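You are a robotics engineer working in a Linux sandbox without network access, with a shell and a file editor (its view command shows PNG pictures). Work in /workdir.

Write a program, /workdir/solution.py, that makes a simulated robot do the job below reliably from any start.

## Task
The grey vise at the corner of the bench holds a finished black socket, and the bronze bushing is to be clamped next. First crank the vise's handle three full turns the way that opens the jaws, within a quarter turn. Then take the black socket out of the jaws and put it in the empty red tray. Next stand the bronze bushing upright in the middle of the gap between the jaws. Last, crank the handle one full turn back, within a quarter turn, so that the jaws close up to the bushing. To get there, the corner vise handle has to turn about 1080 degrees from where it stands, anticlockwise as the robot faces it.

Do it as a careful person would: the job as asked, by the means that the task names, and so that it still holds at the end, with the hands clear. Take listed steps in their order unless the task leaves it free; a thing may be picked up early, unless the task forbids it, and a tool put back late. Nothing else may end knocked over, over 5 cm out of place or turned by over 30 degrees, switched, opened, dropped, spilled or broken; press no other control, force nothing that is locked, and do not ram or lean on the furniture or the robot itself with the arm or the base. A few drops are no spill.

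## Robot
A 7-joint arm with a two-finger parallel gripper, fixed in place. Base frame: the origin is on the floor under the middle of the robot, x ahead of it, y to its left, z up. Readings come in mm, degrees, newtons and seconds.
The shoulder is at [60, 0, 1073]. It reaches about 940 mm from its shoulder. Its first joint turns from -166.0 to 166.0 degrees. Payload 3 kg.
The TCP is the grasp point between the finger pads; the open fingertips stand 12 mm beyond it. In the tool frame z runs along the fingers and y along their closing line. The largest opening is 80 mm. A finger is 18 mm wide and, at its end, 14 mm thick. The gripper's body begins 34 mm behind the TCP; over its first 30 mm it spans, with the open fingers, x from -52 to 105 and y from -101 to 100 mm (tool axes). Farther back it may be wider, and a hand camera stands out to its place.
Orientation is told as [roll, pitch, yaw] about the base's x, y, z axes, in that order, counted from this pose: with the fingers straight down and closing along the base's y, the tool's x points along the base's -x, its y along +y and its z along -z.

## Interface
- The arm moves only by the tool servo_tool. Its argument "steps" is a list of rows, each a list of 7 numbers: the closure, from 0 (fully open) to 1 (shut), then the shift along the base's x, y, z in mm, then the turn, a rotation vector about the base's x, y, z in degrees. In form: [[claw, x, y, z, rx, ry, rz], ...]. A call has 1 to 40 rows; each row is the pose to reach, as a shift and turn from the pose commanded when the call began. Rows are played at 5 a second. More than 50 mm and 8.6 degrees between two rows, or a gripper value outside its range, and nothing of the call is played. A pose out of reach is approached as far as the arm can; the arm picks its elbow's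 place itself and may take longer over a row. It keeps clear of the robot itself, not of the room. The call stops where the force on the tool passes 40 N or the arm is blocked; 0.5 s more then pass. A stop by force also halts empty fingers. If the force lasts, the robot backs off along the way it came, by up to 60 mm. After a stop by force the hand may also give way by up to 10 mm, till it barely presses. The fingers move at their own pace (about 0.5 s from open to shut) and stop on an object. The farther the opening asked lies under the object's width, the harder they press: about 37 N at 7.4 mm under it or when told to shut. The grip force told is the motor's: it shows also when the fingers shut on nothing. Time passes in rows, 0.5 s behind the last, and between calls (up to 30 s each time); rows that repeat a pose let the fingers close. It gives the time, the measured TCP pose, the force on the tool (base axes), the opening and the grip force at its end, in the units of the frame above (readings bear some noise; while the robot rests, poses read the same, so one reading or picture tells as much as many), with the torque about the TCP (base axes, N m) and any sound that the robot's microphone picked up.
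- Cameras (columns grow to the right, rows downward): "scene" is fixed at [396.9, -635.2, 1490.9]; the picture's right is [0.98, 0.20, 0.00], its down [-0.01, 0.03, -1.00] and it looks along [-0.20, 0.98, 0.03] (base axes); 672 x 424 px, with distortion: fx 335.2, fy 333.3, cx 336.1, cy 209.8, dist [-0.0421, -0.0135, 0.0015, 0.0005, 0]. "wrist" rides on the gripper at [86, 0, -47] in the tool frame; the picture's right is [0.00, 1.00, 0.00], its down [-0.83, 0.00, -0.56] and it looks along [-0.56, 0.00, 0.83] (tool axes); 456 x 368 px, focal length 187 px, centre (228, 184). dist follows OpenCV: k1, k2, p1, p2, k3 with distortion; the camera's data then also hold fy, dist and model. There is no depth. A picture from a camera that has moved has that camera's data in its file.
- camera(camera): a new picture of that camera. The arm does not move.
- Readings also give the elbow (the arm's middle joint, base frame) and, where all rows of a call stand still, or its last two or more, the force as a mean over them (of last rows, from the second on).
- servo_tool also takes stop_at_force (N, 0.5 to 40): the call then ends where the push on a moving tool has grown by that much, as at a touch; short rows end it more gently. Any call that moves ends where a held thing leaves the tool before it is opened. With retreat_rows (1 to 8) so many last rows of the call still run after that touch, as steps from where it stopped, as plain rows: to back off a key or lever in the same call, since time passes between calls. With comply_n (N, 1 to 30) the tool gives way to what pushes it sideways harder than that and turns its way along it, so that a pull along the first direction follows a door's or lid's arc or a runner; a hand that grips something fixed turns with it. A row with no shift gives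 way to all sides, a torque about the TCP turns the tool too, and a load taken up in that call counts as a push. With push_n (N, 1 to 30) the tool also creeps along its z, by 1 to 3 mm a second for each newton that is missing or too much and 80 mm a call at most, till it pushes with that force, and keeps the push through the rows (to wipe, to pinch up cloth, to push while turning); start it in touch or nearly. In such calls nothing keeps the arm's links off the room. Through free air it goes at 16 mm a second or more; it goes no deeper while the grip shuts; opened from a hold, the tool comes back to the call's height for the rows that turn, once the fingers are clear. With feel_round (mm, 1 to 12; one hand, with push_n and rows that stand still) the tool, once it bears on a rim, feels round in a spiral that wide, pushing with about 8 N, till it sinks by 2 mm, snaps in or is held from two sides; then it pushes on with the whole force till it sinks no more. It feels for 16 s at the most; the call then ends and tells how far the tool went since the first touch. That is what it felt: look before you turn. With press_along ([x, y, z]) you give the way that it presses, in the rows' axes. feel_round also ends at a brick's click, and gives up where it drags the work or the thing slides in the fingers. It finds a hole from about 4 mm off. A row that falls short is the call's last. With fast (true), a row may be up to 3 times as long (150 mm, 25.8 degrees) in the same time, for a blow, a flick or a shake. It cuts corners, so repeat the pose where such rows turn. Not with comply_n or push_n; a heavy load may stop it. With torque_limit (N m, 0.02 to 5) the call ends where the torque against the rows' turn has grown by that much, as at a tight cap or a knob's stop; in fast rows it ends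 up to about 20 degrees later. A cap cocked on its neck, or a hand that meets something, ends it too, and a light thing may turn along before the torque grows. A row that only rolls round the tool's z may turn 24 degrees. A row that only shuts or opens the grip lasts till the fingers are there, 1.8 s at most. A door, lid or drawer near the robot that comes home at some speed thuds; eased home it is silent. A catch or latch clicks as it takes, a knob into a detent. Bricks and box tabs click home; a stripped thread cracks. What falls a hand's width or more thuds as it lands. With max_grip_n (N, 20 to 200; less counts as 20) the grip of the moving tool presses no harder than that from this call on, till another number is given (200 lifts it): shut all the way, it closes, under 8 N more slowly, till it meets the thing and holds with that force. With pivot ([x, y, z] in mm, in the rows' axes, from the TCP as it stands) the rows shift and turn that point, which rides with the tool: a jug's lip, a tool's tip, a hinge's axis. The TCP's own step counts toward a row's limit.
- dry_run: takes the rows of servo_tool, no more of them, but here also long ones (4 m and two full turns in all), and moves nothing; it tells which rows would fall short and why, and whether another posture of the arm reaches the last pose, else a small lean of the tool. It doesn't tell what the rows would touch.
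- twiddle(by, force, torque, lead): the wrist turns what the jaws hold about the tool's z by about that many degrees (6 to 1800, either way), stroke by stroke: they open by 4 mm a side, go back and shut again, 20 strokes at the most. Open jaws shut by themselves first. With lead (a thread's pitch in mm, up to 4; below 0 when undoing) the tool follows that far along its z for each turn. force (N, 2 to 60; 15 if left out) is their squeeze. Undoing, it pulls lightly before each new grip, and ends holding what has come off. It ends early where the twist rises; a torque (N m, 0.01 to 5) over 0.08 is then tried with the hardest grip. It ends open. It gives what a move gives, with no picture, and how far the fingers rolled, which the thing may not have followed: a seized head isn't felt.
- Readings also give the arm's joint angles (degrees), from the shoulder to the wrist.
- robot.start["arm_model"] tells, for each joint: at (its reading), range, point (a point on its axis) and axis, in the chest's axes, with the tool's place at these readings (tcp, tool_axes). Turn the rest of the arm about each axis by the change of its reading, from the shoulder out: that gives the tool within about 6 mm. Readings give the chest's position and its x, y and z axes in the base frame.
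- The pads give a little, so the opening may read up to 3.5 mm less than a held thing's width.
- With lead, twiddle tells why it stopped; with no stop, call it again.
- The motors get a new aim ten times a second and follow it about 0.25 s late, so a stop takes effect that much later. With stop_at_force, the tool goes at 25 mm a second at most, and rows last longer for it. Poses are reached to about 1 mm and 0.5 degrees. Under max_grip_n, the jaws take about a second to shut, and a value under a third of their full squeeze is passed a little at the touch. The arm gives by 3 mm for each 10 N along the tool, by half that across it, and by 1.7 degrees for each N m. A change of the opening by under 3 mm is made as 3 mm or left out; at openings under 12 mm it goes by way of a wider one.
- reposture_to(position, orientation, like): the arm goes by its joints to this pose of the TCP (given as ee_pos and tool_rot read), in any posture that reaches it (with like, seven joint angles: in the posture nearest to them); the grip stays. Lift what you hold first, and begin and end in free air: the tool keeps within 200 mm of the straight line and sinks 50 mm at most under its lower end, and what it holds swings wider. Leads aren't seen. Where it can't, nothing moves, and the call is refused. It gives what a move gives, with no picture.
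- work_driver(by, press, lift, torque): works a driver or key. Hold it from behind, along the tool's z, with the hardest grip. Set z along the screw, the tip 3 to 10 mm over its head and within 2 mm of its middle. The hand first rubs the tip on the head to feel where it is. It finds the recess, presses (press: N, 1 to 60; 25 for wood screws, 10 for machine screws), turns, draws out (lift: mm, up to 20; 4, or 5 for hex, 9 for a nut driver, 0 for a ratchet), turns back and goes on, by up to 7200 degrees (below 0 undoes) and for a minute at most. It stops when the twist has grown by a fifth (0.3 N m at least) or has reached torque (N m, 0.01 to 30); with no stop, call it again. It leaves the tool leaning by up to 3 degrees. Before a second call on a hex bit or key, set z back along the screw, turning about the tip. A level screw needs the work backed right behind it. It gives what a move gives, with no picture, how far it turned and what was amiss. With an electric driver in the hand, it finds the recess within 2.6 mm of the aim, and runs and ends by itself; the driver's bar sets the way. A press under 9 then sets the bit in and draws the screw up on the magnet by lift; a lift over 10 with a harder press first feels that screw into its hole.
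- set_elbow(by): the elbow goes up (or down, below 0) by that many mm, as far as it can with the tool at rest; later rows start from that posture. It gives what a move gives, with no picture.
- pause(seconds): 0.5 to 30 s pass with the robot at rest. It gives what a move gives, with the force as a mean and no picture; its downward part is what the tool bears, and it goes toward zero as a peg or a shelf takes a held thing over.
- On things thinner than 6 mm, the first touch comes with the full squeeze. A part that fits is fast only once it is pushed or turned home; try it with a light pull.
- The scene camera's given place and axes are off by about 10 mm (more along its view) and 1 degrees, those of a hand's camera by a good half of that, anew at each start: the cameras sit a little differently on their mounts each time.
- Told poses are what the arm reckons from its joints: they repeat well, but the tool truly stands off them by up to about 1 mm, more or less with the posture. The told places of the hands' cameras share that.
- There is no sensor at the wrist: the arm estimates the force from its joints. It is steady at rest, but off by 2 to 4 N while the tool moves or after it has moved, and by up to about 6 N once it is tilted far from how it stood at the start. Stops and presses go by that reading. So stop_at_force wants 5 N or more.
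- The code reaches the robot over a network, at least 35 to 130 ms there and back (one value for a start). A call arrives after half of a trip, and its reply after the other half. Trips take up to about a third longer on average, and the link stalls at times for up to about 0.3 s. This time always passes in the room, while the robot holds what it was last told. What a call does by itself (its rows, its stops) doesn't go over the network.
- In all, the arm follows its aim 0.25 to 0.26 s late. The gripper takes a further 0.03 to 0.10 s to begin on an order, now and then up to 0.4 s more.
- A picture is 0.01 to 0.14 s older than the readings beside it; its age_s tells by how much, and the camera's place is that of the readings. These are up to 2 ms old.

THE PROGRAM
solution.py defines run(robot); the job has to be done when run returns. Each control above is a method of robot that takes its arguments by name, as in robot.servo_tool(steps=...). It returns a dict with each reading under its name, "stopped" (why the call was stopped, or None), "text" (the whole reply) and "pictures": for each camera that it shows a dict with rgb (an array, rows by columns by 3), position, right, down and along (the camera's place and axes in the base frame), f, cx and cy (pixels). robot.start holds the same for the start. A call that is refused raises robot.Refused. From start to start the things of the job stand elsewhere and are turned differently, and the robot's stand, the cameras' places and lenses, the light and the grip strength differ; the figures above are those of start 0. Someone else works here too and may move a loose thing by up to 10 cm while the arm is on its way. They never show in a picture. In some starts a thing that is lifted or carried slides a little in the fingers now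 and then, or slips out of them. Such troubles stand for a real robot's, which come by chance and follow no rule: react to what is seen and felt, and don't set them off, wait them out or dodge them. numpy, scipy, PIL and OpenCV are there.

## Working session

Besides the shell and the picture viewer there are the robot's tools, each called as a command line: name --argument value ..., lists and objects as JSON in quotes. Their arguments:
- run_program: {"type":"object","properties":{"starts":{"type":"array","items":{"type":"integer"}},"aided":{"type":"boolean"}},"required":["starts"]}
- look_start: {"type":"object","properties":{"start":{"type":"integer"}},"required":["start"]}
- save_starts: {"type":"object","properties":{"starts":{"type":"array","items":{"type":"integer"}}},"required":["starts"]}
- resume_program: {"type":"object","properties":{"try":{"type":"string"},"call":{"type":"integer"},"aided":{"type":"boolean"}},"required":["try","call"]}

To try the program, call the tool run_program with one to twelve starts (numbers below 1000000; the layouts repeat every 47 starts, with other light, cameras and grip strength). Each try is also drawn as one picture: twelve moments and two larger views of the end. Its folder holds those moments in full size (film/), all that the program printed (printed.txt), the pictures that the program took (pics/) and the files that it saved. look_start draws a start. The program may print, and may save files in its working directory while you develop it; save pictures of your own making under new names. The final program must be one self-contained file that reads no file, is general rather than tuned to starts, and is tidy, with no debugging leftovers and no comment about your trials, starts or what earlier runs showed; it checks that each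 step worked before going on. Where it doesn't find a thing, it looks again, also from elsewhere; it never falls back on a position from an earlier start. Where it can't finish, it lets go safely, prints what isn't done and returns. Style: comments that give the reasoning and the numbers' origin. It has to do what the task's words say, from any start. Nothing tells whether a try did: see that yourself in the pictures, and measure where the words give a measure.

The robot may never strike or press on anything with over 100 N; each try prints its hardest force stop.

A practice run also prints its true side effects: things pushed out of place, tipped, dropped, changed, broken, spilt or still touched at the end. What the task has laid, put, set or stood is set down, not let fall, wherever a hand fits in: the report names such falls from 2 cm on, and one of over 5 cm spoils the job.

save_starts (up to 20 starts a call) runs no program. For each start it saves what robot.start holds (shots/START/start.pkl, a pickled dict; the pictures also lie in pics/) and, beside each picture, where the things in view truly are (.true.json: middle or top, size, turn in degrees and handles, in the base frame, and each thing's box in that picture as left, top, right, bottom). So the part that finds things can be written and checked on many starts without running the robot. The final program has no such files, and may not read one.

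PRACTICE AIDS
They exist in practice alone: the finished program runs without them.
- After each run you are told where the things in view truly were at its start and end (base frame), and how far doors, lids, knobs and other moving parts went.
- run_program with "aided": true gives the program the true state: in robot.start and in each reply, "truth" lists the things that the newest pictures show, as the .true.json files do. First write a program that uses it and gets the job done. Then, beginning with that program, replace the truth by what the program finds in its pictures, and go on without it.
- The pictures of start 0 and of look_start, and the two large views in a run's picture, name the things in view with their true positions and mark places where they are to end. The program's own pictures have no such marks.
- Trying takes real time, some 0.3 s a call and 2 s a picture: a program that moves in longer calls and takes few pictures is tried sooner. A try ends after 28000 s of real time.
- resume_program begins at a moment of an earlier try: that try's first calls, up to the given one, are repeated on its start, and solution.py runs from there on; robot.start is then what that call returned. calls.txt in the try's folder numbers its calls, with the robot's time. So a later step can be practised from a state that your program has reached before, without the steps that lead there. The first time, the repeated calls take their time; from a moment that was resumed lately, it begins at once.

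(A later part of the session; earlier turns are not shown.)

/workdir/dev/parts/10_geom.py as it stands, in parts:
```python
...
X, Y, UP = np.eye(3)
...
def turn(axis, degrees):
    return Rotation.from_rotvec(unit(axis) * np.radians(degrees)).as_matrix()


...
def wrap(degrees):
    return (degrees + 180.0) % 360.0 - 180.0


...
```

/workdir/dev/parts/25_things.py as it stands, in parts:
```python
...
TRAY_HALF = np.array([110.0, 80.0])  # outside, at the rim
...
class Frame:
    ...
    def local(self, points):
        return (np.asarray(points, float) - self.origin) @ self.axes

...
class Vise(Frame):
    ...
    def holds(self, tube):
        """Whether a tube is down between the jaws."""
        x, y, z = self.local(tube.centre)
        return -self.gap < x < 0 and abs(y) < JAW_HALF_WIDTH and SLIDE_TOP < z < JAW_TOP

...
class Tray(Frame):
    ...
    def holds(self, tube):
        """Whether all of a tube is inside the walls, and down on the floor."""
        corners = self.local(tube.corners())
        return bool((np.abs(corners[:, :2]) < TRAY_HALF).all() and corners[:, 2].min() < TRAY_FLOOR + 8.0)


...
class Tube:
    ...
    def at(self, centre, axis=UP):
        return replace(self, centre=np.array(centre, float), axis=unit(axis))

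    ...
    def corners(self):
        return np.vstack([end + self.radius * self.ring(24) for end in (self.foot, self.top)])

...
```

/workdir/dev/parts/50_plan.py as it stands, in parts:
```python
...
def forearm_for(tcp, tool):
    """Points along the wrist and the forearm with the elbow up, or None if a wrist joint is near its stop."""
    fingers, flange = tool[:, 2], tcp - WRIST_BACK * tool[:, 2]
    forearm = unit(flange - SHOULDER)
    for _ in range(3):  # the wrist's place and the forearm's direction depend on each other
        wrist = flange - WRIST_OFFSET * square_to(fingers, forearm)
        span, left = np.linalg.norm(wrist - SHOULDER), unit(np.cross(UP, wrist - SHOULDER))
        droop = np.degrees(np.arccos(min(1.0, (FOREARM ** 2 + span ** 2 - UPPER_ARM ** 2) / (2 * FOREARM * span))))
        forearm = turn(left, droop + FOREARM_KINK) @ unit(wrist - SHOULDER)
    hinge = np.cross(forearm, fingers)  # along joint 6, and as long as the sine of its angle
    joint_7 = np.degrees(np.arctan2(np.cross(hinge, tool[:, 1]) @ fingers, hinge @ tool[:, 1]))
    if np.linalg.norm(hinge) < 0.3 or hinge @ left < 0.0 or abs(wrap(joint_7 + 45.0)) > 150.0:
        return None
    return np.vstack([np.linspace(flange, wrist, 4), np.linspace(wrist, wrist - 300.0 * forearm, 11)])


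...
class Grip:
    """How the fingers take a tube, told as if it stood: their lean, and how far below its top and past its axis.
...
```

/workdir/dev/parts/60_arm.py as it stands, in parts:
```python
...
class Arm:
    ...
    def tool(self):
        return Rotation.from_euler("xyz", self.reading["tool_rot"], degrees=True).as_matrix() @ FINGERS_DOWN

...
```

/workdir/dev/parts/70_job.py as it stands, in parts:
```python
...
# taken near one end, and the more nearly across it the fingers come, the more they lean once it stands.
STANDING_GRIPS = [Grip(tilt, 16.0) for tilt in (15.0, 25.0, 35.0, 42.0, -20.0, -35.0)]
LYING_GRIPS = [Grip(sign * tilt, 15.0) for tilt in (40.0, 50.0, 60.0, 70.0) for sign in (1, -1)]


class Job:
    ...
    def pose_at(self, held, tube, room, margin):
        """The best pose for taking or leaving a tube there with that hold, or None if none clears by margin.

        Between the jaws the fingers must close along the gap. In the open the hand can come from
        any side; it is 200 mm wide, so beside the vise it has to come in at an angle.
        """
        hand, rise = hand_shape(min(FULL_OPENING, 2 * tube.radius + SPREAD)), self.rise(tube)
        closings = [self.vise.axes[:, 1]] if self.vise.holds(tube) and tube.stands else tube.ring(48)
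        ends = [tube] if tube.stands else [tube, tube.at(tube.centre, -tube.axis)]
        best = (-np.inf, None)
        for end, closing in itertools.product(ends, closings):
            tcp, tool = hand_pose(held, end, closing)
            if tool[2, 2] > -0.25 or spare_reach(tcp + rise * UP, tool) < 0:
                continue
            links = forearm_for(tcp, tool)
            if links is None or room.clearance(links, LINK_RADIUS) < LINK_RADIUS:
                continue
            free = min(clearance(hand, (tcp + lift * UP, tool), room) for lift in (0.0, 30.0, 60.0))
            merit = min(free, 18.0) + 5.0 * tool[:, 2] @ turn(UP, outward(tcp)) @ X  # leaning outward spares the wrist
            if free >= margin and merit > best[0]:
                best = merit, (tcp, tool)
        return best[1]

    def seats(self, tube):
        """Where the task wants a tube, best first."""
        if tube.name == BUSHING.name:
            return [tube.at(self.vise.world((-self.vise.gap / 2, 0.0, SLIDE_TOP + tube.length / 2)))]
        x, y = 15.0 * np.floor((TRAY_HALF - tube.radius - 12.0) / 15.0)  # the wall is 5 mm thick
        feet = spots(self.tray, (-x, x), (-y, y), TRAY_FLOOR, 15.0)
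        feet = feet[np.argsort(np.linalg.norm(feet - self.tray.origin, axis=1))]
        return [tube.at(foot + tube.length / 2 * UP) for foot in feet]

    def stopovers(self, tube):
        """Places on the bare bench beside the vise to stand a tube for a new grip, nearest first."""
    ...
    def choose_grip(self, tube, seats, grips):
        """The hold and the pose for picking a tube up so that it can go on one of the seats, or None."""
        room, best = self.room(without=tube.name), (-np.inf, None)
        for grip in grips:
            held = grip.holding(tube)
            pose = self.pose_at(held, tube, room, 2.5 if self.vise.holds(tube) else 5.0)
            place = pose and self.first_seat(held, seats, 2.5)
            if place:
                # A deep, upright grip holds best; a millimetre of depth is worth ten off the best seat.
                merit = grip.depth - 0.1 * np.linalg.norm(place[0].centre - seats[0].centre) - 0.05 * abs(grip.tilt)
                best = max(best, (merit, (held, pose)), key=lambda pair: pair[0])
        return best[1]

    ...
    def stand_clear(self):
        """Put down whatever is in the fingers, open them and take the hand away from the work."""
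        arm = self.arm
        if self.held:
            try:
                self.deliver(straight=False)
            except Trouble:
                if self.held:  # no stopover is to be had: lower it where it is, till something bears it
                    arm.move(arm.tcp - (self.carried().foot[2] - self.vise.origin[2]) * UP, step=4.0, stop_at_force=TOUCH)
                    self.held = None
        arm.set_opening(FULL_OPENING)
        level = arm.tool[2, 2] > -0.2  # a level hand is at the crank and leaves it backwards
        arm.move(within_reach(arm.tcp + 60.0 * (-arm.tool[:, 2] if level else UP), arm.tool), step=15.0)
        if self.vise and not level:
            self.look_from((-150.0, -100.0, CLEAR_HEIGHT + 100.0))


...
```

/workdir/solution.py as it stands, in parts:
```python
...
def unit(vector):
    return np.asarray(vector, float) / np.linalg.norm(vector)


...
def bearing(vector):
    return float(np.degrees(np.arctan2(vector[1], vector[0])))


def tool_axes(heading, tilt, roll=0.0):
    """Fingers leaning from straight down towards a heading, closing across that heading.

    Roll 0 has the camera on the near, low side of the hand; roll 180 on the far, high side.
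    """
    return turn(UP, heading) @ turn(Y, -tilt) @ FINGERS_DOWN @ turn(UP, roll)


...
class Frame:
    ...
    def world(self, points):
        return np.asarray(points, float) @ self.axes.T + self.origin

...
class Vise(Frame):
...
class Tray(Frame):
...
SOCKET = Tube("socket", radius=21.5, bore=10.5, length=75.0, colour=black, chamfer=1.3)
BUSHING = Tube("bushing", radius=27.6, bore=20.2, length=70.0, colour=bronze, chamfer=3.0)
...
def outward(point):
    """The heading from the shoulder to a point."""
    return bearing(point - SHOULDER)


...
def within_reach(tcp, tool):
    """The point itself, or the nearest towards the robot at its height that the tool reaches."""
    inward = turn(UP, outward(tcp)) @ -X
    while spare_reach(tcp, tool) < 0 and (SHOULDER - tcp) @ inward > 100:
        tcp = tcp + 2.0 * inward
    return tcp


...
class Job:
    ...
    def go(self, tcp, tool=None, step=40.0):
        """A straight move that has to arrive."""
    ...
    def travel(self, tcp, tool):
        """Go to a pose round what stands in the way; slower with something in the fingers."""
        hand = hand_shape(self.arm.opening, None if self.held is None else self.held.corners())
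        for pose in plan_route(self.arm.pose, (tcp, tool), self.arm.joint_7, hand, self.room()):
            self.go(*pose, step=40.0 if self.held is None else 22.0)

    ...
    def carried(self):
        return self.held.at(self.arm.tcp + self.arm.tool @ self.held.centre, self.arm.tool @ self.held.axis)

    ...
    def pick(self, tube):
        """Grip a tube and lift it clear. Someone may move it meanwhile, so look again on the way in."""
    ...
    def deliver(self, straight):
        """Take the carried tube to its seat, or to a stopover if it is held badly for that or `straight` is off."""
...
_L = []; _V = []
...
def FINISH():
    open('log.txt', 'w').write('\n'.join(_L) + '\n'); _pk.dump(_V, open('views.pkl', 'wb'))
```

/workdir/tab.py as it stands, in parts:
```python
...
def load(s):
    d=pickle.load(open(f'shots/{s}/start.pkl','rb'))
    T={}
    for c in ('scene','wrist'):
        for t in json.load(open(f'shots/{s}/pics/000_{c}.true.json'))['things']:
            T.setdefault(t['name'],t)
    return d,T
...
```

```bash
cd /workdir/runs; for r in 013_*; do echo == $r; grep -v '^    ' $r/log.txt | grep -E '^(held|pick|set down|tray|plan|deliver|standing|located)' | cut -c1-220; done | head -150
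```

```text
== 013_start141044
tray Tray(origin=array([764.39, 578.01, 899.51]), yaw=np.float64(45.0))
standing bushing 0.8571428571428571 [  21.59 -160.77    0.09]
standing socket 0.8857142857142857 [-43.47  -0.22  98.28]
located socket [ 458.45  698.78 1035.3 ] [-43.47  -0.22  98.28]
plan [10.77  0.   17.9 ] [-0.34  0.   -0.94] [ 461.28  701.61 1055.8 ] [ 0.24  0.24 -0.94] [-0.71  0.71  0.  ]
pick [ 458.45  698.78 1035.3 ] [ 458.54  698.08 1036.09] 0.8775510204081632
held [10.77  0.   17.9 ] [-0.34  0.   -0.94] (array([10.63, -0.28, 16.82]), array([-0.33,  0.  , -0.94]))
held [10.77  0.   17.9 ] [-0.34  0.   -0.94] (array([10.59, -0.77, 17.03]), array([-0.35,  0.  , -0.94]))
tray again Tray(origin=array([764.39, 578.01, 899.51]), yaw=np.float64(45.0)) Tray(origin=array([765.52, 581.01, 899.51]), yaw=np.float64(45.0))
deliver [  27.62 -286.91    4.  ] [714.18 549.02 961.51] [ 0.24  0.24 -0.94] [-0.71  0.71  0.  ]
set down [-0.08 -0.42  0.39] stopped in row 10: the force on the tool changed by as much as was asked; the commanded pose now lies on the row's line, as far along as the tool got [-1.6, 0.7, -0.5]
tray Tray(origin=array([765.04, 578.93, 899.51]), yaw=np.float64(45.0))
standing socket 0.8315789473684211 [  27.7  -287.69    4.14]
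located socket [711.96 545.69 941.15] [  27.7  -287.69    4.14]
standing bushing 0.9444444444444444 [  21.34 -160.24    0.18]
located bushing [617.4  631.37 934.69] [  21.34 -160.24    0.18]
plan [ 7.69  0.   15.29] [-0.34  0.   -0.94] [617.4  633.37 951.69] [ 0.    0.34 -0.94] [-1.  0.  0.]
pick [617.4  631.37 934.69] [617.61 631.89 935.25] 0.9318181818181818
held [ 7.69  0.   15.29] [-0.34  0.   -0.94] (array([ 6.46, -1.1 , 15.2 ]), array([-0.34, -0.  , -0.94]))
held [ 7.69  0.   15.29] [-0.34  0.   -0.94] (array([ 6.43, -0.84, 15.5 ]), array([-0.34, -0.  , -0.94]))
deliver [-32.19   0.    98.  ] [ 467.69  708.32 1049.51] [ 0.24  0.24 -0.94] [-0.71  0.71  0.  ]
set down [ 0.01 -0.12  0.09] stopped in row 10: the force on the tool changed by as much as was asked; the commanded pose now lies on the row's line, as far along as the tool got [-2.0, -0.7, -3.6]
standing bushing 0.9722222222222222 [-31.92  -0.08  98.47]
located bushing [ 466.52  707.04 1032.99] [-31.92  -0.08  98.47]
tray Tray(origin=array([765.99, 579.53, 899.51]), yaw=np.float64(45.0))
standing bushing 0.9 [-26.31  -0.08  98.53]
located bushing [ 470.49  711.   1033.04] [-26.31  -0.08  98.53]
standing socket 0.8210526315789474 [  28.14 -287.74    4.14]
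located socket [712.31 545.97 941.16] [  28.14 -287.74    4.14]
== 013_start235001
tray Tray(origin=array([ 579.79, -692.4 ,  899.18]), yaw=np.float64(135.0))
standing bushing 0.8181818181818182 [  26.04 -145.24    0.07]
standing socket 0.8472222222222222 [-43.45   0.61  98.29]
located socket [ 699.14 -386.42 1034.98] [-43.45   0.61  98.29]
plan [ 8.89  0.   18.58] [-0.34  0.   -0.94] [ 700.56 -387.83 1055.48] [ 0.24 -0.24 -0.94] [0.71 0.71 0.  ]
pick [ 699.14 -386.42 1034.98] [ 698.98 -386.35 1035.58] 0.68
held [ 8.89  0.   18.58] [-0.34  0.   -0.94] (array([10.67,  0.76, 16.32]), array([-0.33, -0.  , -0.94]))
held [10.67  0.76 16.32] [-0.33 -0.   -0.94] (array([11.18, -0.21, 12.98]), array([-0.38, -0.01, -0.93]))
tray again Tray(origin=array([ 579.79, -692.4 ,  899.18]), yaw=np.float64(135.0)) Tray(origin=array([ 581.54, -693.46,  899.18]), yaw=np.float64(135.0))
deliver [  73.4  -300.19    4.  ] [ 573.34 -685.37  956.91] [ 0.26 -0.27 -0.93] [ 0.71  0.71 -0.01]
set down [0.26 1.07 6.29] stopped in row 5: the force on the tool changed by as much as was asked; the commanded pose now lies on the row's line, as far along as the tool got [0.6, 0.0, -0.3]
tray Tray(origin=array([ 579.14, -691.96,  899.18]), yaw=np.float64(135.0))
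standing socket 0.72 [  78.7  -299.06    4.11]
located socket [ 573.74 -684.74  940.79] [  78.7  -299.06    4.11]
standing bushing 0.9305555555555556 [  26.07 -144.82    0.21]
located bushing [ 645.53 -538.43  934.39] [  26.07 -144.82    0.21]
plan [ 2.95  0.   16.74] [-0.17  0.   -0.98] [ 645.53 -538.43  951.39] [ 0.16  0.07 -0.98] [-0.38  0.92  0.  ]
pick [ 645.53 -538.43  934.39] [ 645.36 -538.43  935.22] 0.9222222222222223
held [ 2.95  0.   16.74] [-0.17  0.   -0.98] (array([ 2.95,  0.01, 15.68]), array([-0.17, -0.  , -0.99]))
held [ 2.95  0.   16.74] [-0.17  0.   -0.98] (array([ 2.46,  0.37, 16.79]), array([-0.2 , -0.  , -0.98]))
deliver [-32.25   0.    98.  ] [ 706.63 -394.76 1049.18] [ 0.12 -0.12 -0.98] [0.71 0.71 0.  ]
set down [-0.03 -0.04 -0.18] stopped in row 9: the force on the tool changed by as much as was asked; the commanded pose now lies on the row's line, as far along as the tool got [-3.0, 0.5, -2.9]
standing bushing 0.9583333333333334 [-33.04   0.43  98.57]
located bushing [ 706.38 -393.9  1032.75] [-33.04   0.43  98.57]
tray Tray(origin=array([ 580.43, -692.84,  899.18]), yaw=np.float64(135.0))
standing bushing 0.9285714285714286 [-26.91   0.27  98.64]
located bushing [ 710.6  -398.35 1032.82] [-26.91   0.27  98.64]
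standing socket 0.7466666666666667 [  78.9  -298.89    4.11]
located socket [ 574.   -684.76  940.79] [  78.9  -298.89    4.11]
== 013_start423010
tray Tray(origin=array([898.3 , -79.32, 899.19]), yaw=np.float64(-1.0))
standing bushing 0.8061224489795918 [  21.86 -143.71    0.06]
standing socket 0.8888888888888888 [-43.33  -0.23  98.28]
located socket [ 767.19  220.64 1034.96] [-43.33  -0.23  98.28]
plan [ 7.77  0.   18.  ] [-0.3   0.   -0.95] [ 769.19  220.64 1054.46] [ 0.3   0.   -0.95] [-0.  1.  0.]
pick [ 767.19  220.64 1034.96] [ 766.02  220.57 1035.71] 0.92
held [ 7.77  0.   18.  ] [-0.3   0.   -0.95] (array([ 8.6 ,  0.37, 17.58]), array([-0.33, -0.  , -0.94]))
held [ 7.77  0.   18.  ] [-0.3   0.   -0.95] (array([ 9.11,  0.5 , 17.38]), array([-0.32,  0.01, -0.95]))
tray again Tray(origin=array([898.3 , -79.32, 899.19]), yaw=np.float64(-1.0)) Tray(origin=array([900.52, -79.79, 899.19]), yaw=np.float64(0.0))
deliver [  87.58 -300.27    4.  ] [900.28 -79.58 960.19] [ 0.3  -0.04 -0.95] [0.13 0.99 0.  ]
set down [-0.08 -0.62  0.61] stopped in row 10: the force on the tool changed by as much as was asked; the commanded pose now lies on the row's line, as far along as the tool got [-0.5, 1.2, -1.6]
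tray Tray(origin=array([899.2 , -79.23, 899.19]), yaw=np.float64(0.0))
standing socket 0.7978723404255319 [  86.5  -299.65    4.13]
located socket [897.22 -78.7  940.82] [  86.5  -299.65    4.13]
standing bushing 0.8888888888888888 [  22.35 -144.27    0.18]
located bushing [832.96  76.64 934.36] [  22.35 -144.27    0.18]
plan [ 2.95  0.   16.74] [-0.17  0.   -0.98] [832.96  76.64 951.36] [ 0.07  0.16 -0.98] [-0.92  0.38  0.  ]
pick [832.96  76.64 934.36] [832.65  76.6  934.5 ] 0.9325842696629213
held [ 2.95  0.   16.74] [-0.17  0.   -0.98] (array([ 2.69,  0.48, 16.75]), array([-0.18, -0.  , -0.98]))
held [ 2.95  0.   16.74] [-0.17  0.   -0.98] (array([ 3.47,  0.29, 16.25]), array([-0.17, -0.  , -0.99]))
deliver [-32.17   0.    98.  ] [ 778.35  220.87 1049.19] [ 0.17  0.   -0.98] [-0.  1.  0.]
set down [-0.15 -0.37  0.01] stopped in row 10: the force on the tool changed by as much as was asked; the commanded pose now lies on the row's line, as far along as the tool got [-1.0, 0.3, -2.6]
standing bushing 0.9861111111111112 [-32.76   0.21  98.43]
located bushing [ 777.75  221.08 1032.61] [-32.76   0.21  98.43]
tray Tray(origin=array([899.49, -78.72, 899.19]), yaw=np.float64(0.0))
standing bushing 0.9285714285714286 [-26.3    0.76  98.52]
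located bushing [ 784.21  221.63 1032.71] [-26.3    0.76  98.52]
standing socket 0.7978723404255319 [  86.98 -299.6     4.14]
located socket [897.7  -78.65 940.83] [  86.98 -299.6     4.14]
== 013_start94008
tray Tray(origin=array([741.7 , 529.44, 899.8 ]), yaw=np.float64(127.0))
standing bushing 0.7448979591836735 [  31.83 -157.58    0.04]
standing socket 0.8571428571428571 [-43.25   0.26  98.31]
located socket [ 422.22  733.74 1035.61] [-43.25   0.26  98.31]
plan [11.92  0.   18.33] [-0.38  0.   -0.92] [ 425.05  736.57 1057.11] [ 0.27  0.27 -0.92] [-0.71  0.71  0.  ]
pick [ 422.22  733.74 1035.61] [ 421.71  732.54 1036.16] 0.78
held [11.92  0.   18.33] [-0.38  0.   -0.92] (array([12.74, -0.08, 17.39]), array([-0.38, -0.  , -0.93]))
held [11.92  0.   18.33] [-0.38  0.   -0.92] (array([12.6 , -0.43, 17.79]), array([-0.39,  0.01, -0.92]))
tray again Tray(origin=array([741.7 , 529.44, 899.8 ]), yaw=np.float64(127.0)) Tray(origin=array([741.77, 530.18, 899.8 ]), yaw=np.float64(127.0))
deliver [  22.8  -368.12    4.  ] [732.9  522.85 962.8 ] [ 0.3   0.23 -0.92] [-0.61  0.79  0.  ]
set down [-0.2  -0.35  0.8 ] stopped in row 10: the force on the tool changed by as much as was asked; the commanded pose now lies on the row's line, as far along as the tool got [1.5, -3.0, 0.6]
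tray Tray(origin=array([741.56, 528.6 , 899.8 ]), yaw=np.float64(126.0))
standing socket 0.9489795918367347 [  23.31 -368.61    4.07]
located socket [730.43 520.43 941.37] [  23.31 -368.61    4.07]
standing bushing 0.7777777777777778 [  31.69 -157.14    0.04]
located bushing [586.6  675.67 934.84] [  31.69 -157.14    0.04]
plan [12.08  0.   16.44] [-0.42  0.   -0.91] [587.12 679.64 954.84] [ 0.06  0.42 -0.91] [-0.99  0.13  0.  ]
pick [586.6  675.67 934.84] [587.39 676.09 934.87] 0.9090909090909091
held [12.08  0.   16.44] [-0.42  0.   -0.91] (array([11.46, -0.62, 15.75]), array([-0.42, -0.  , -0.91]))
held [12.08  0.   16.44] [-0.42  0.   -0.91] (array([11.55, -0.84, 15.92]), array([-0.42, -0.01, -0.91]))
deliver [-32.13   0.    98.  ] [ 433.09  744.26 1052.8 ] [ 0.3   0.3  -0.91] [-0.71  0.71  0.  ]
set down [-0.29  0.44 -1.1 ] stopped in row 11: the force on the tool changed by as much as was asked; the commanded pose now lies on the row's line, as far along as the tool got [-0.6, -0.7, -3.5]
standing bushing 0.9027777777777778 [-31.66   0.28  98.46]
located bushing [ 430.39  741.96 1033.27] [-31.66   0.28  98.46]
tray Tray(origin=array([742.49, 529.2 , 899.8 ]), yaw=np.float64(126.0))
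standing bushing 0.9428571428571428 [-26.79   0.61  98.42]
located bushing [ 433.59  745.64 1033.22] [-26.79   0.61  98.42]
standing socket 0.9387755102040817 [  23.2  -368.71    4.08]
located socket [730.43 520.28 941.38] [  23.2  -368.71    4.08]
```

View /workdir/runs/013_start94008/film.png

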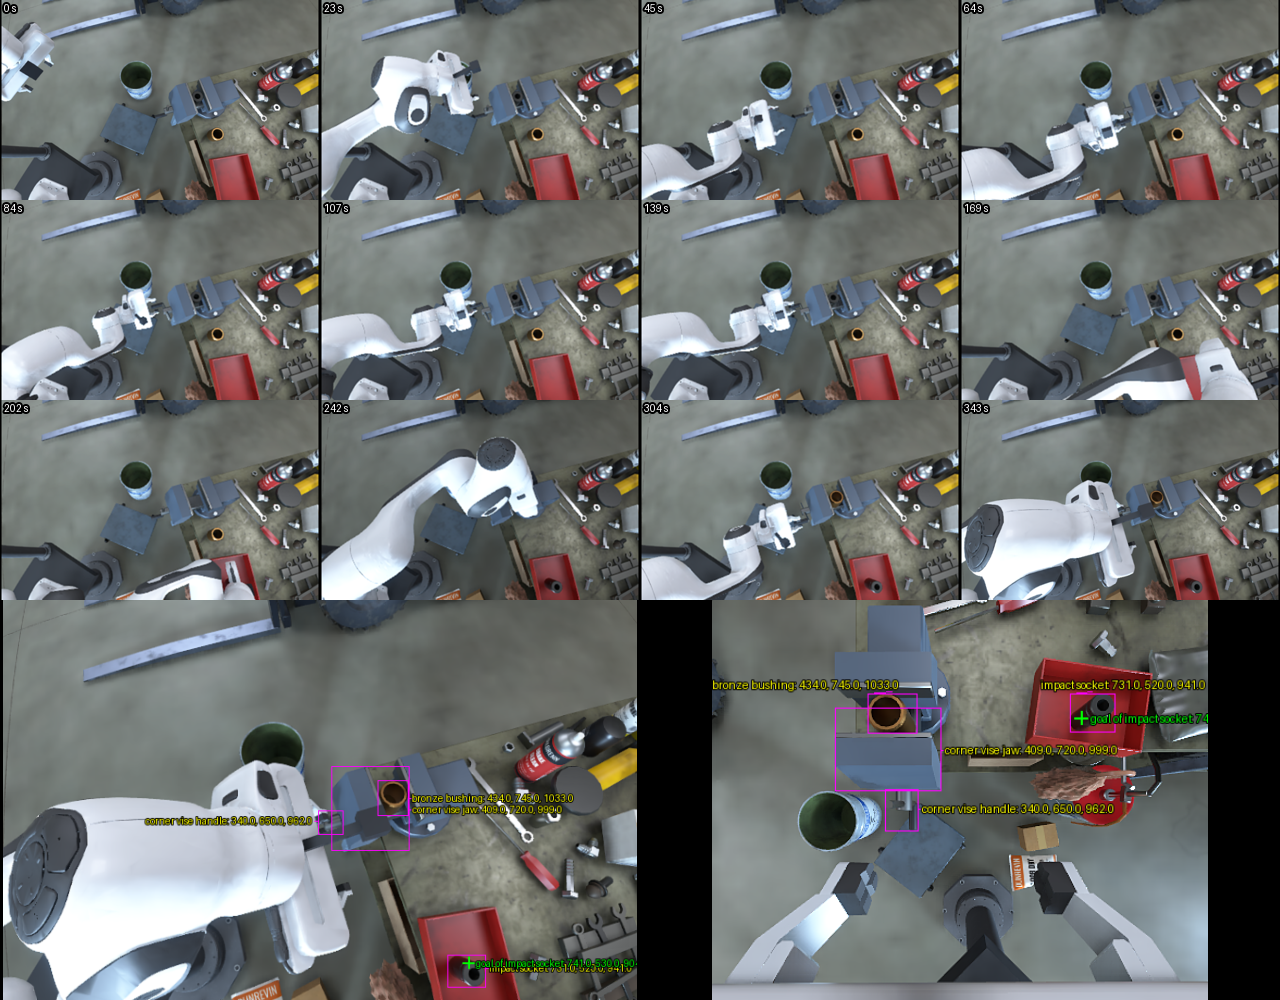

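```bash
cd /workdir/dev; cp ../solution.py ../dev/sol_013.py; cat t5.py; nproc; time python3 t8.py
```

```text
from load import *
import json
class R: start={}
def truth(s):
    T={}
    for f in glob.glob(f'/workdir/shots/{s}/pics/*.true.json'):
        for t in json.load(open(f))['things']: T[t['name']]=t
    return T
def setup(s):
    T=truth(s); j=Job(R); j.vise=true_vise(s,64.5); t=T['scrap tray']
    j.tray=Tray(np.array([*t['top'][:2],900.]),t['yaw']+90)
    j.tubes={'bushing':BUSHING.at(T['bronze bushing']['centre']),'socket':SOCKET.at(np.array(T['impact socket']['centre'])-18*j.vise.axes[:,0])}
    return j
def desc(j,held,pose): 
    z=pose[1][:,2]; return f"tilt{np.degrees(np.arcsin(-held.axis[0])):.0f} d{(held.centre@held.axis)+held.length/2:.0f} head{wrap(bearing(z)-j.vise.yaw):.0f}"
if __name__=='__main__':
  for s in [int(a) for a in sys.argv[1:]]:
    try: j=setup(s)
    except KeyError as e: print(s,'no',e); continue
    out=f'{s}:'
    for name in ('socket','bushing'):
        t0=time.time(); t=j.tubes[name]
        try:
            held,pose=j.plan_pick(t); pl=j.first_seat(held,j.seats(t),.5)
            out+=f' {name} {desc(j,held,pose)} -> '+(f'{np.linalg.norm(pl[0].centre-j.seats(t)[0].centre):.0f} {desc(j,held,pl[1])}' if pl else 'STOPOVER')+f' {time.time()-t0:.1f}s |'
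            if pl: j.tubes[name]=pl[0]
        except Trouble as e: out+=f' {name} {e}'
    print(out)
2
(44, 106, -142, None) n0 
(32, 81, -172, None) n2 4: t-40 d10 p0 h38 b43 q5 38 q7 117 L99 r8 | 3: t-45 d10 p0 h45 b48 q5 47 q7 105 L99 r5
(32, 78, -132, None) n6 9: t-50 d10 p0 h52 b51 q5 54 q7 96 L99 r5 | 6: t-50 d16 p0 h52 b51 q5 54 q7 95 L99 r5
(9, 127, -161, None) n11 8: t-40 d10 p0 h30 b39 q5 32 q7 129 L99 r3 | 6: t-45 d10 p0 h22 b26 q5 37 q7 129 L99 r18
(32, 94, -152, None) n8 6: t-45 d10 p0 h38 b41 q5 44 q7 114 L99 r4 | 5: t-50 d10 p0 h30 b29 q5 53 q7 110 L99 r20
(44, 96, -149, None) n0 -4: t50 d16 p0 h22 b23 q5 40 q7 -50 L99 r5 | -4: t50 d10 p0 h22 b23 q5 39 q7 -49 L99 r5
(1, 108, -153, None) n13 9: t-35 d10 p0 h37 b46 q5 30 q7 125 L99 r5 | 7: t-40 d10 p0 h37 b40 q5 38 q7 117 L99 r15
(9, 111, -120, None) n2 5: t-50 d16 p0 h52 b50 q5 54 q7 96 L99 r5 | 5: t-50 d10 p0 h52 b50 q5 54 q7 97 L99 r5
(4, 6, -196, 84) n55 22: t90 d15 p-6 h-67 b71 q5 0 q7 -78 L99 r11 | 20: t90 d10 p-4 h-67 b71 q5 0 q7 -77 L99 r10
(10, 76, -162, -18) n0 -2: t90 d15 p-6 h72 b68 q5 15 q7 -166 L99 r4 | -2: t-90 d15 p-6 h72 b68 q5 15 q7 14 L99 r4
(4, 82, -176, 12) n2 4: t70 d10 p-4 h-8 b41 q5 8 q7 178 L99 r35 | 4: t-70 d10 p-4 h-8 b41 q5 8 q7 -2 L99 r35
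(10, 103, -150, 63) n17 9: t-70 d15 p-6 h43 b55 q5 17 q7 -71 L99 r5 | 8: t80 d15 p-6 h7 b50 q5 2 q7 118 L99 r12
(10, 67, -169, -23) n0 -2: t-90 d15 p-6 h67 b63 q5 15 q7 18 L99 r17 | -2: t90 d15 p-6 h67 b63 q5 15 q7 -162 L99 r17
(1, 82, -148, 33) n2 6: t60 d15 p-6 h9 b21 q5 11 q7 135 L97 r65 | 4: t60 d10 p-4 h9 b20 q5 12 q7 134 L99 r69
(0, 25, -160, 0) n0 -3: t90 d15 p-6 h90 b68 q5 16 q7 178 L99 r18 | -3: t-90 d15 p-6 h90 b68 q5 16 q7 -2 L99 r18
(0, 25, -160, 45) n6 5: t80 d15 p-6 h-11 b39 q5 9 q7 147 L96 r70 | 5: t-80 d15 p-6 h-11 b39 q5 9 q7 -33 L96 r70
(0, 25, -160, 90) n58 17: t-80 d15 p-6 h90 b74 q5 10 q7 -89 L99 r-2 | 17: t80 d15 p-6 h90 b74 q5 10 q7 91 L99 r-2
(0, 25, -160, 135) n4 4: t-90 d15 p-6 h45 b49 q5 12 q7 45 L99 r49 | 4: t90 d15 p-6 h45 b49 q5 12 q7 -135 L99 r49
(1, 25, -160, 0) n0 -3: t-90 d15 p-6 h90 b69 q5 16 q7 -8 L99 r19 | -3: t90 d15 p-6 h90 b69 q5 16 q7 172 L99 r19
(1, 25, -160, 45) n6 6: t80 d15 p-6 h-11 b38 q5 6 q7 139 L96 r77 | 6: t-80 d15 p-6 h-11 b38 q5 6 q7 -41 L96 r77
(1, 25, -160, 90) n58 22: t90 d15 p-6 h-61 b75 q5 0 q7 -87 L75 r-1 | 22: t-90 d15 p-6 h61 b74 q5 0 q7 -90 L99 r-0
(1, 25, -160, 135) n4 4: t-90 d15 p-6 h45 b50 q5 14 q7 38 L99 r54 | 4: t90 d15 p-6 h45 b50 q5 14 q7 -142 L99 r54/workdir/dev/t8.py:11: RuntimeWarning: invalid value encountered in arccos
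  return np.degrees(np.arcsin(np.linalg.norm(h))), np.degrees(np.arccos(unit(h)@left)), q7,np.vstack([np.linspace(flange, wrist, 4), np.linspace(wrist, wrist - 300.0 * forearm, 11)])
/workdir/dev/t8.py:11: RuntimeWarning: invalid value encountered in arccos
  return np.degrees(np.arcsin(np.linalg.norm(h))), np.degrees(np.arccos(unit(h)@left)), q7,np.vstack([np.linspace(flange, wrist, 4), np.linspace(wrist, wrist - 300.0 * forearm, 11)])

real	0m41.495s
user	1m14.760s
sys	0m0.100s
```

```bash
cd /workdir/dev; python3 - <<'E'
import re
p='parts/70_job.py'; s=open(p).read()
s=s.replace('''STANDING_GRIPS = [Grip(tilt, 16.0) for tilt in (15.0, 25.0, 35.0, 42.0, -20.0, -35.0)]
LYING_GRIPS = [Grip(sign * tilt, 15.0) for tilt in (40.0, 50.0, 60.0, 70.0) for sign in (1, -1)]
''','''STANDING_GRIPS = ([Grip(tilt, 16.0) for tilt in (15.0, 25.0, 35.0, 42.0, 50.0, -20.0, -35.0, -50.0)]
                  + [Grip(tilt, 10.0) for tilt in (-40.0, -45.0, -50.0)])
LYING_GRIPS = [Grip(sign * tilt, 15.0, -5.0) for tilt in (45.0, 60.0, 70.0, 80.0, 90.0) for sign in (1, -1)]
''')
s=s.replace("if tool[2, 2] > -0.25 or spare_reach","if tool[2, 2] > -0.15 or spare_reach")
s=s.replace("2.5 if self.vise.holds(tube) else 5.0)","2.5 if self.vise.holds(tube) else 3.5)")
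s=s.replace('''        return [tube.at(foot + tube.length / 2 * UP) for foot in feet]

    def stopovers''','''        lying = [tube.at(foot + tube.radius * UP, turn(UP, yaw) @ X) for foot in feet[::4] for yaw in range(0, 180, 30)]
        return ([tube.at(foot + tube.length / 2 * UP) for foot in feet]
                + [seat for seat in lying if (np.abs(self.tray.local(seat.corners())[:, :2]) < TRAY_HALF - 12.0).all()])

    def stopovers''')
s=s.replace("level = arm.tool[2, 2] > -0.2 ","level = arm.tool[2, 2] > -0.1 ")
open(p,'w').write(s)
p='parts/50_plan.py'; s=open(p).read()
s=s.replace("abs(wrap(joint_7 + 45.0)) > 150.0","abs(wrap(joint_7 + 45.0)) > 160.0")
open(p,'w').write(s)
E
time python3 t7.py 14 bush lbush lsock tray
```

```text
bush s4 [  97. -196.] r869 [tilt25 d16 head22] ok 1s
bush s10 [  76. -162.] r830 [tilt15 d18 head45] ok 2s
bush s4 [ 102. -166.] r877 [tilt30 d10 head30] ok 1s
bush s44 [ 106. -142.] r927 NOGRIP 2s
bush s32 [  81. -172.] r882 NOGRIP 2s
bush s32 [  78. -132.] r880 [tilt-50 d16 head45]>[  10. -140.] [tilt12 d18 head60] ok 4s
bush s10 [  52. -185.] r803 [tilt10 d18 head68] ok 3s
bush s9 [ 127. -161.] r896 NOGRIP 1s
bush s32 [  94. -152.] r895 [tilt-45 d10 head38]>[  10. -160.] [tilt12 d18 head60] ok 4s
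bush s10 [  67. -169.] r819 [tilt12 d18 head52] ok 2s
bush s44 [  96. -149.] r917 NOGRIP 2s
bush s1 [  77. -128.] r847 [tilt-35 d16 head60]>[  10. -180.] [tilt10 d18 head82] ok 6s
bush s16 [ 104. -153.] r929 NOGRIP 2s
bush s4 [  65. -199.] r837 [tilt25 d16 head60] ok 2s
lbush s4 [   6. -196.] r778 ax84 [tilt-60 d15 head60]>[  10. -140.] [tilt12 d18 head68] ok 6s
lbush s10 [  76. -162.] r830 ax-18 NOGRIP 1s
lbush s4 [  82. -176.] r855 ax12 NOGRIP 1s
lbush s44 [ 106. -142.] r927 ax-4 NOGRIP 0s
lbush s32 [ 123. -166.] r924 ax64 NOGRIP 1s
lbush s32 [  78. -132.] r880 ax-0 NOGRIP 1s
lbush s10 [ 103. -150.] r857 ax63 NOGRIP 2s
lbush s9 [ 127. -161.] r896 ax-54 NOGRIP 1s
lbush s32 [  94. -152.] r895 ax-76 NOGRIP 1s
lbush s10 [  67. -169.] r819 ax-23 NOGRIP 1s
lbush s44 [ 108. -150.] r929 ax5 NOGRIP 1s
lbush s1 [  82. -148.] r852 ax33 NOGRIP 1s
lbush s16 [ 104. -153.] r929 ax84 NOGRIP 0s
lbush s4 [ 117. -178.] r890 ax-4 NOGRIP 1s
lsock s4 [  97. -196.] r869 ax18 NOGRIP 1s
lsock s10 [ 104. -140.] r859 ax79 NOGRIP 1s
lsock s4 [  96. -205.] r868 ax-9 NOGRIP 2s
lsock s44 [ 106. -142.] r927 ax-4 NOGRIP 0s
lsock s32 [ 123. -166.] r924 ax64 NOGRIP 1s
lsock s32 [ 122. -162.] r923 ax-56 NOGRIP 1s
lsock s10 [ 103. -150.] r857 ax63 NOGRIP 1s
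lsock s9 [ 127. -161.] r896 ax-54 NOGRIP 1s
lsock s32 [  94. -152.] r895 ax-76 NOGRIP 1s
lsock s10 [ 121. -152.] r875 ax-42 NOGRIP 1s
lsock s44 [ 108. -150.] r929 ax5 NOGRIP 1s
lsock s1 [  98. -162.] r866 ax-89 NOGRIP 1s
lsock s16 [ 104. -153.] r929 ax84 NOGRIP 0s
lsock s4 [ 117. -178.] r890 ax-4 NOGRIP 1s
tray s4 [  73. -316.] r844 [tilt15 d18 head0] ok 3s
tray s10 [ 143. -318.] r900 [tilt18 d18 head0] ok 6s
tray s4 [ 119. -374.] r896 [tilt18 d18 head0] ok 7s
tray s44 [ 174. -282.] r995 [tilt18 d18 head0]>[  10. -220.] [tilt50 d16 head52] ok 19s
tray s32 [ 159. -261.] r965 [tilt10 d18 head0]>[  10. -220.] [tilt50 d16 head30] ok 23s
tray s32 [ 116. -371.] r939 [tilt22 d16 head0] ok 9s
tray s10 [ 127. -263.] r879 [tilt20 d17 head0] ok 4s
tray s9 [ 177. -288.] r952 [tilt28 d10 head0] ok 9s
tray s32 [ 155. -305.] r965 [tilt10 d18 head0]>[  10. -220.] [tilt42 d16 head22] ok 23s
tray s10 [ 104. -385.] r870 [tilt18 d18 head0] ok 3s
tray s44 [ 168. -255.] r988 [tilt18 d18 head0]>[  10. -220.] [tilt42 d16 head45] ok 18s
tray s1 [ 140. -283.] r914 [tilt18 d18 head0] ok 7s
tray s16 [ 114. -353.] r938 [tilt25 d11 head0] ok 5s
tray s4 [  76. -316.] r847 [tilt15 d18 head0] ok 3s
real	1m41.870s
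user	3m21.731s
sys	0m0.211s
```

```bash
cd /workdir/dev; cat e1.py; grep -n "truth" *.py | head; ls ../shots | tr '\n' ' '; python3 - <<'E'
import json,glob
for s in (0,1,10):
    for f in glob.glob(f'/workdir/shots/{s}/pics/*.true.json'):
        print(s,f[-22:],[t['name'] for t in json.load(open(f))['things']])
print(open(glob.glob('/workdir/shots/0/pics/*scene.true.json')[0]).read()[:1800])
E
```

```text
def run(robot):
    import os
    print(os.getcwd(), os.path.exists('/workdir/dev/base.py'))
    b=Bot(robot)
    print(robot.start.get('truth'))
    T={t['name']:t for t in robot.start['truth']}
    h=T['corner vise handle']; P=np.array(h['pivot']); u=-unit(h['axis']); v=np.cross(UP,u); yaw=np.degrees(np.arctan2(u[1],u[0]))
    W=lambda a,b_,z:P+a*u+b_*v+(z-978)*UP
    CAM=np.array([86,0,-47.])
    def view(c,R):
        b.go(c-R@CAM,R); print(b.last['joint angles']); b.look()
    view(W(-250,0,1300),tool(yaw,0))
    print(b.last['text']); print(b.last.keys()); print(b.last['pictures'].keys())
    view(W(-200,0,1100),tool(yaw,30))
    view(W(-200,0,1000),tool(yaw,45))
    view(W(-200,0,1100),tool(yaw,30))
    view(W(-170,170,1100),tool(yaw-45,20))
    view(W(-170,170,1250),tool(yaw-45,0))
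    view(W(-170,-170,1250),tool(yaw+45,0))
    view(W(-170,-170,1100),tool(yaw+45,20))
    view(W(-170,-170,1250),tool(yaw+45,0))
    view(W(-50,0,1200),tool(yaw,0))
    view(W(-50,0,1300),tool(yaw,0,0))
    b.go(b.p,tool(yaw,0,-90)); b.go(b.p,tool(yaw,0,-180)); print(b.last['joint angles'])
    view(W(100,0,1300),tool(yaw,35,180))
    view(W(100,0,1200),tool(yaw,35,180))
    view(W(20,0,1200),tool(yaw,35,180))
    view(W(160,-100,1200),tool(yaw,35,180))
    view(W(180,-220,1200),tool(yaw,35,180))
    b.look('scene')
e1.py:5:    print(robot.start.get('truth'))
e1.py:6:    T={t['name']:t for t in robot.start['truth']}
e5.py:6:        for t in r.get('truth',[]): T[t['name']]=t
ex.py:34:    T={t['name']:t for t in robot.start['truth']}
t5.py:4:def truth(s):
t5.py:10:    T=truth(s); j=Job(R); j.vise=true_vise(s,64.5); t=T['scrap tray']
0 1 10 11 12 13 14 15 16 17 18 19 2 20 21 22 23 24 25 26 27 28 29 3 30 31 32 33 34 35 36 37 38 39 4 40 41 42 43 44 45 46 47 48 49 5 6 7 8 9 0 cs/000_wrist.true.json ['corner vise handle', 'impact socket', 'scrap tray', 'bronze bushing']
0 cs/000_scene.true.json ['corner vise handle', 'impact socket', 'scrap tray', 'bronze bushing']
1 cs/000_wrist.true.json ['corner vise handle', 'impact socket', 'scrap tray', 'bronze bushing', 'corner vise jaws', 'corner vise jaw']
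1 cs/000_scene.true.json ['corner vise handle', 'impact socket', 'scrap tray', 'bronze bushing', 'corner vise jaws', 'corner vise jaw']
10 cs/000_wrist.true.json ['corner vise handle', 'impact socket', 'scrap tray', 'bronze bushing', 'corner vise jaw']
10 cs/000_scene.true.json ['corner vise handle', 'impact socket', 'scrap tray', 'bronze bushing', 'corner vise jaw']
{"time_s": 0.0, "things": [{"name": "corner vise handle", "centre": [313.0, 623.0, 962.0], "handles": [[291.0, 602.0, 910.0]], "moves": "turns", "axis": [-0.71, -0.71, 0.0], "pivot": [321.0, 632.0, 978.0], "now": 2790.0, "shut_open": [0.0, 5760.0], "box": [376, 340, 397, 384]}, {"name": "impact socket", "centre": [400.0, 711.0, 1035.0], "size": [44.0, 44.0, 75.0], "yaw": 45.0, "tilt": 0, "foot_top_z": [998.0, 1073.0]}, {"name": "scrap tray", "top": [693.0, 580.0, 904.0], "size": [140.0, 200.0], "yaw": 135.0}, {"name": "bronze bushing", "centre": [554.0, 641.0, 935.0], "size": [56.0, 56.0, 70.0], "yaw": 0.0, "tilt": 0, "foot_top_z": [900.0, 970.0], "box": [447, 363, 464, 388]}]}
```

```bash
cd /workdir/dev; cat > h_probe.py <<'E'

# ---- practice harness: only the two carries, with the aid in place of the pictures
_T = {}
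_old_trace = TRACE
def _truth(r):
    tr = r.get('truth') or []
    for t in (tr.get('things', []) if isinstance(tr, dict) else tr): _T[t['name']] = t
NAMES = {'socket': 'impact socket', 'bushing': 'bronze bushing'}
def TRACE(arm, to, options):
    _old_trace(arm, to, options); _truth(arm.reading)
    _L.append('        ' + ' | '.join(f"{k} {_T[n].get('centre', _T[n].get('top'))} tilt {_T[n].get('tilt')} rel {np.round((np.array(_T[n].get('centre', _T[n].get('top')))-arm.tcp)@arm.tool,0)}" for k, n in (*NAMES.items(), ('tray', 'scrap tray'))))
def run(robot):
    global refit
    _truth(robot.start); j = Job(robot); arm = j.arm; h = _T['corner vise handle']; u = -unit(h['axis'])
    j.vise = Vise(np.array(h['pivot']) + 138 * u - 78 * UP, bearing(u), 46.5)
    first = {k: np.array(t.get('centre', t.get('top'))) for k, t in _T.items()}
    def sync():
        t = _T['scrap tray']; j.tray = Tray(np.array([*t['top'][:2], 900.]), t['yaw'] + 90)
        j.tubes = {T.name: T.at(_T[NAMES[T.name]]['centre']) for T in (SOCKET, BUSHING) if j.held is None or j.held.name != T.name}
    sync(); arm.look = lambda: None; j.look_at_held = lambda: None; j.tray_moved = lambda v: False
    refit = lambda views, tube, hides, reaches: (tube.at(_T[NAMES[tube.name]]['centre']), 1.0)
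    def report(tag):
        if j.held:
            t = _T[NAMES[j.held.name]]; d = np.array(t['centre']) - j.carried().centre
            print(tag, j.held.name, d.round(0), t['tilt'], end='; ')
    try:
        s = arm.tcp; j.go((*s[:2], max(s[2], 1250.))); j.go(arm.tcp, tool_axes(outward(s), 10., 180.))
        start, heading = outward(arm.tcp), outward(j.vise.origin)
        for a in np.linspace(start, heading, int(abs(heading - start) / 30) + 2)[1:]:
            j.go(turn(UP, a) @ (600. * X) + (60, 0, 1250.), tool_axes(a, 30., 180.))
        sync()
        for tube in (SOCKET, BUSHING):
            t = j.tubes[tube.name]
            if tube is SOCKET: j.gap_grips_old = j.gap_grips; j.gap_grips = lambda t: [Grip(tl, 10., 1.) for tl in (12., 17., 22.)]; j.pose_old = j.pose_at; j.pose_at = lambda a, b, c, m: j.pose_old(a, b, c, -1.)
            else: j.seats = lambda t_: [t]; j.pose_at = j.pose_old
            j.pick(t); report('up')
            if tube is BUSHING:
                j.travel(within_reach(j.vise.world((-23, 0, 260)), tool_axes(j.vise.yaw, 20, 0)), tool_axes(j.vise.yaw, 20, 0)); report('over')
            j.deliver(True); sync()
    except Trouble as e:
        print('TROUBLE', e)
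    print('moved', {k[-7:]: (np.array(t.get('centre', t.get('top'))) - first[k]).tolist() for k, t in _T.items() if k in ('scrap tray', 'bronze bushing')})
    FINISH()
E
cat parts/[1-8]*.py h_probe.py > ../solution.py; python3 -m py_compile ../solution.py
```

```text
(no output)
```

run_program --starts '[5001,6002]' --aided true

```text
start 5001: the program crashed; ended at 44 s after 18 calls; force stops 0; side effects: none; picture: runs/014_start5001/film.png
truly, at the start (base frame, mm): corner vise handle middle [662.0, 220.0, 962.0], turned to 2790.0 degrees (shut 0.0, open 5760.0); impact socket middle [785.0, 220.0, 1035.0], turned 0.0 degrees; scrap tray top [900.0, -80.0, 904.0], turned 90.0 degrees; bronze bushing middle [847.0, 69.0, 935.0], turned 49.0 degrees; corner vise jaws top [788.0, 220.0, 1000.0], turned 0.0 degrees
truly, at the end (base frame, mm): impact socket middle [901.0, -80.0, 941.0], turned -7.0 degrees; scrap tray top [900.0, -80.0, 904.0], turned 90.0 degrees; bronze bushing middle [847.0, 69.0, 935.0], turned 49.0 degrees; scrap tray middle [900.0, -80.0, 925.0], turned 90.0 degrees; hex bolt middle [994.0, -200.0, 913.0], turned 54.0 degrees; screwdriver middle [1071.0, 54.0, 914.0], turned 111.0 degrees; rusty bolt middle [1161.0, -54.0, 913.0], turned -122.0 degrees; combination wrench middle [1111.0, -255.0, 923.0], turned 86.0 degrees; steel key middle [1173.0, -219.0, 935.0], turned -4.0 degrees; steel offcut middle [1173.0, -197.0, 910.0], turned -5.0 degrees; chrome socket middle [1153.0, 93.0, 935.0], turned -112.0 degrees; worn milling tooth middle [1218.0, -95.0, 922.0], turned -169.0 degrees; corner vise jaw middle [761.0, 220.0, 999.0], slid to 46.5 (shut 0.0, open 96.0); combination wrench middle [1173.0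, -255.0, 923.0], turned -86.0 degrees; combination wrench middle [1082.0, 173.0, 904.0], turned -74.0 degrees; parts bag middle [899.0, -421.0, 916.0]
truly, parts that move: corner vise handle turns from 0 (shut) to 5760 (open) degrees: 2790 at the start, 2790 to 2790 on the way, 2790 at the end; corner vise jaw slides from 0 (shut) to 96 (open) mm: 46.5 at the start, 46.5 to 46.5 on the way, 46.5 at the end
up socket [0. 1. 1.] 0; Traceback (most recent call last):
  File "<frozen runpy>", line 203, in _run_module_as_main
  File "<frozen runpy>", line 88, in _run_code
  File "solution.py", line 1578, in run
    j.deliver(True); sync()
                     ~~~~^^
  File "solution.py", line 1557, in sync
    t = _T['scrap tray']; j.tray = Tray(np.array([*t['top'][:2], 900.]), t['yaw'] + 90)
                                                   ~^^^^^^^
KeyError: 'top'

start 6002: the program crashed; ended at 42 s after 18 calls; force stops 0; side effects: none; picture: runs/014_start6002/film.png
truly, at the start (base frame, mm): corner vise handle middle [624.0, -312.0, 962.0], turned to 2790.0 degrees (shut 0.0, open 5760.0); impact socket middle [711.0, -400.0, 1035.0], turned -45.0 degrees; scrap tray top [527.0, -688.0, 904.0], turned -41.0 degrees; bronze bushing middle [622.0, -551.0, 935.0], turned -45.0 degrees; corner vise jaws top [713.0, -401.0, 1000.0], turned -45.0 degrees
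truly, at the end (base frame, mm): corner vise handle middle [624.0, -312.0, 962.0], turned to 2790.0 degrees (shut 0.0, open 5760.0); impact socket middle [527.0, -688.0, 941.0], turned -53.0 degrees; scrap tray top [527.0, -688.0, 904.0], turned -41.0 degrees; bronze bushing middle [622.0, -551.0, 935.0], turned -45.0 degrees; scrap tray middle [527.0, -688.0, 925.0], turned -41.0 degrees; hex bolt middle [562.0, -845.0, 913.0], turned 9.0 degrees; screwdriver middle [795.0, -719.0, 914.0], turned 66.0 degrees; combination wrench middle [606.0, -965.0, 923.0], turned 41.0 degrees; rusty bolt middle [783.0, -859.0, 913.0], turned -167.0 degrees; parts bag middle [339.0, -933.0, 916.0]; steel key middle [675.0, -984.0, 935.0], turned -49.0 degrees; steel offcut middle [690.0, -968.0, 910.0], turned -50.0 degrees; corner vise jaw middle [694.0, -382.0, 999.0], slid to 46.5 (shut 0.0, open 96.0); combination wrench middle [649.0, -1009.0, 923.0], turned -131.0 degrees; worn milling tooth middle [794.0, -928.0, 922.0], turned 146.0 degrees; chrome socket middle [882.0, -749.0, 935.0], turned -157.0 degrees
truly, parts that move: corner vise handle turns from 0 (shut) to 5760 (open) degrees: 2790 at the start, 2790 to 2790 on the way, 2790 at the end; corner vise jaw slides from 0 (shut) to 96 (open) mm: 46.5 at the start, 46.5 to 46.5 on the way, 46.5 at the end
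up socket [ 0. -0.  0.] 1; Traceback (most recent call last):
  File "<frozen runpy>", line 203, in _run_module_as_main
  File "<frozen runpy>", line 88, in _run_code
  File "solution.py", line 1578, in run
    j.deliver(True); sync()
                     ~~~~^^
  File "solution.py", line 1557, in sync
    t = _T['scrap tray']; j.tray = Tray(np.array([*t['top'][:2], 900.]), t['yaw'] + 90)
                                                   ~^^^^^^^
KeyError: 'top'
```

```bash
cd /workdir/runs; cut -c1-260 014_start5001/log.txt | head -60
```

```text
cut: 014_start5001/log.txt: No such file or directory
```

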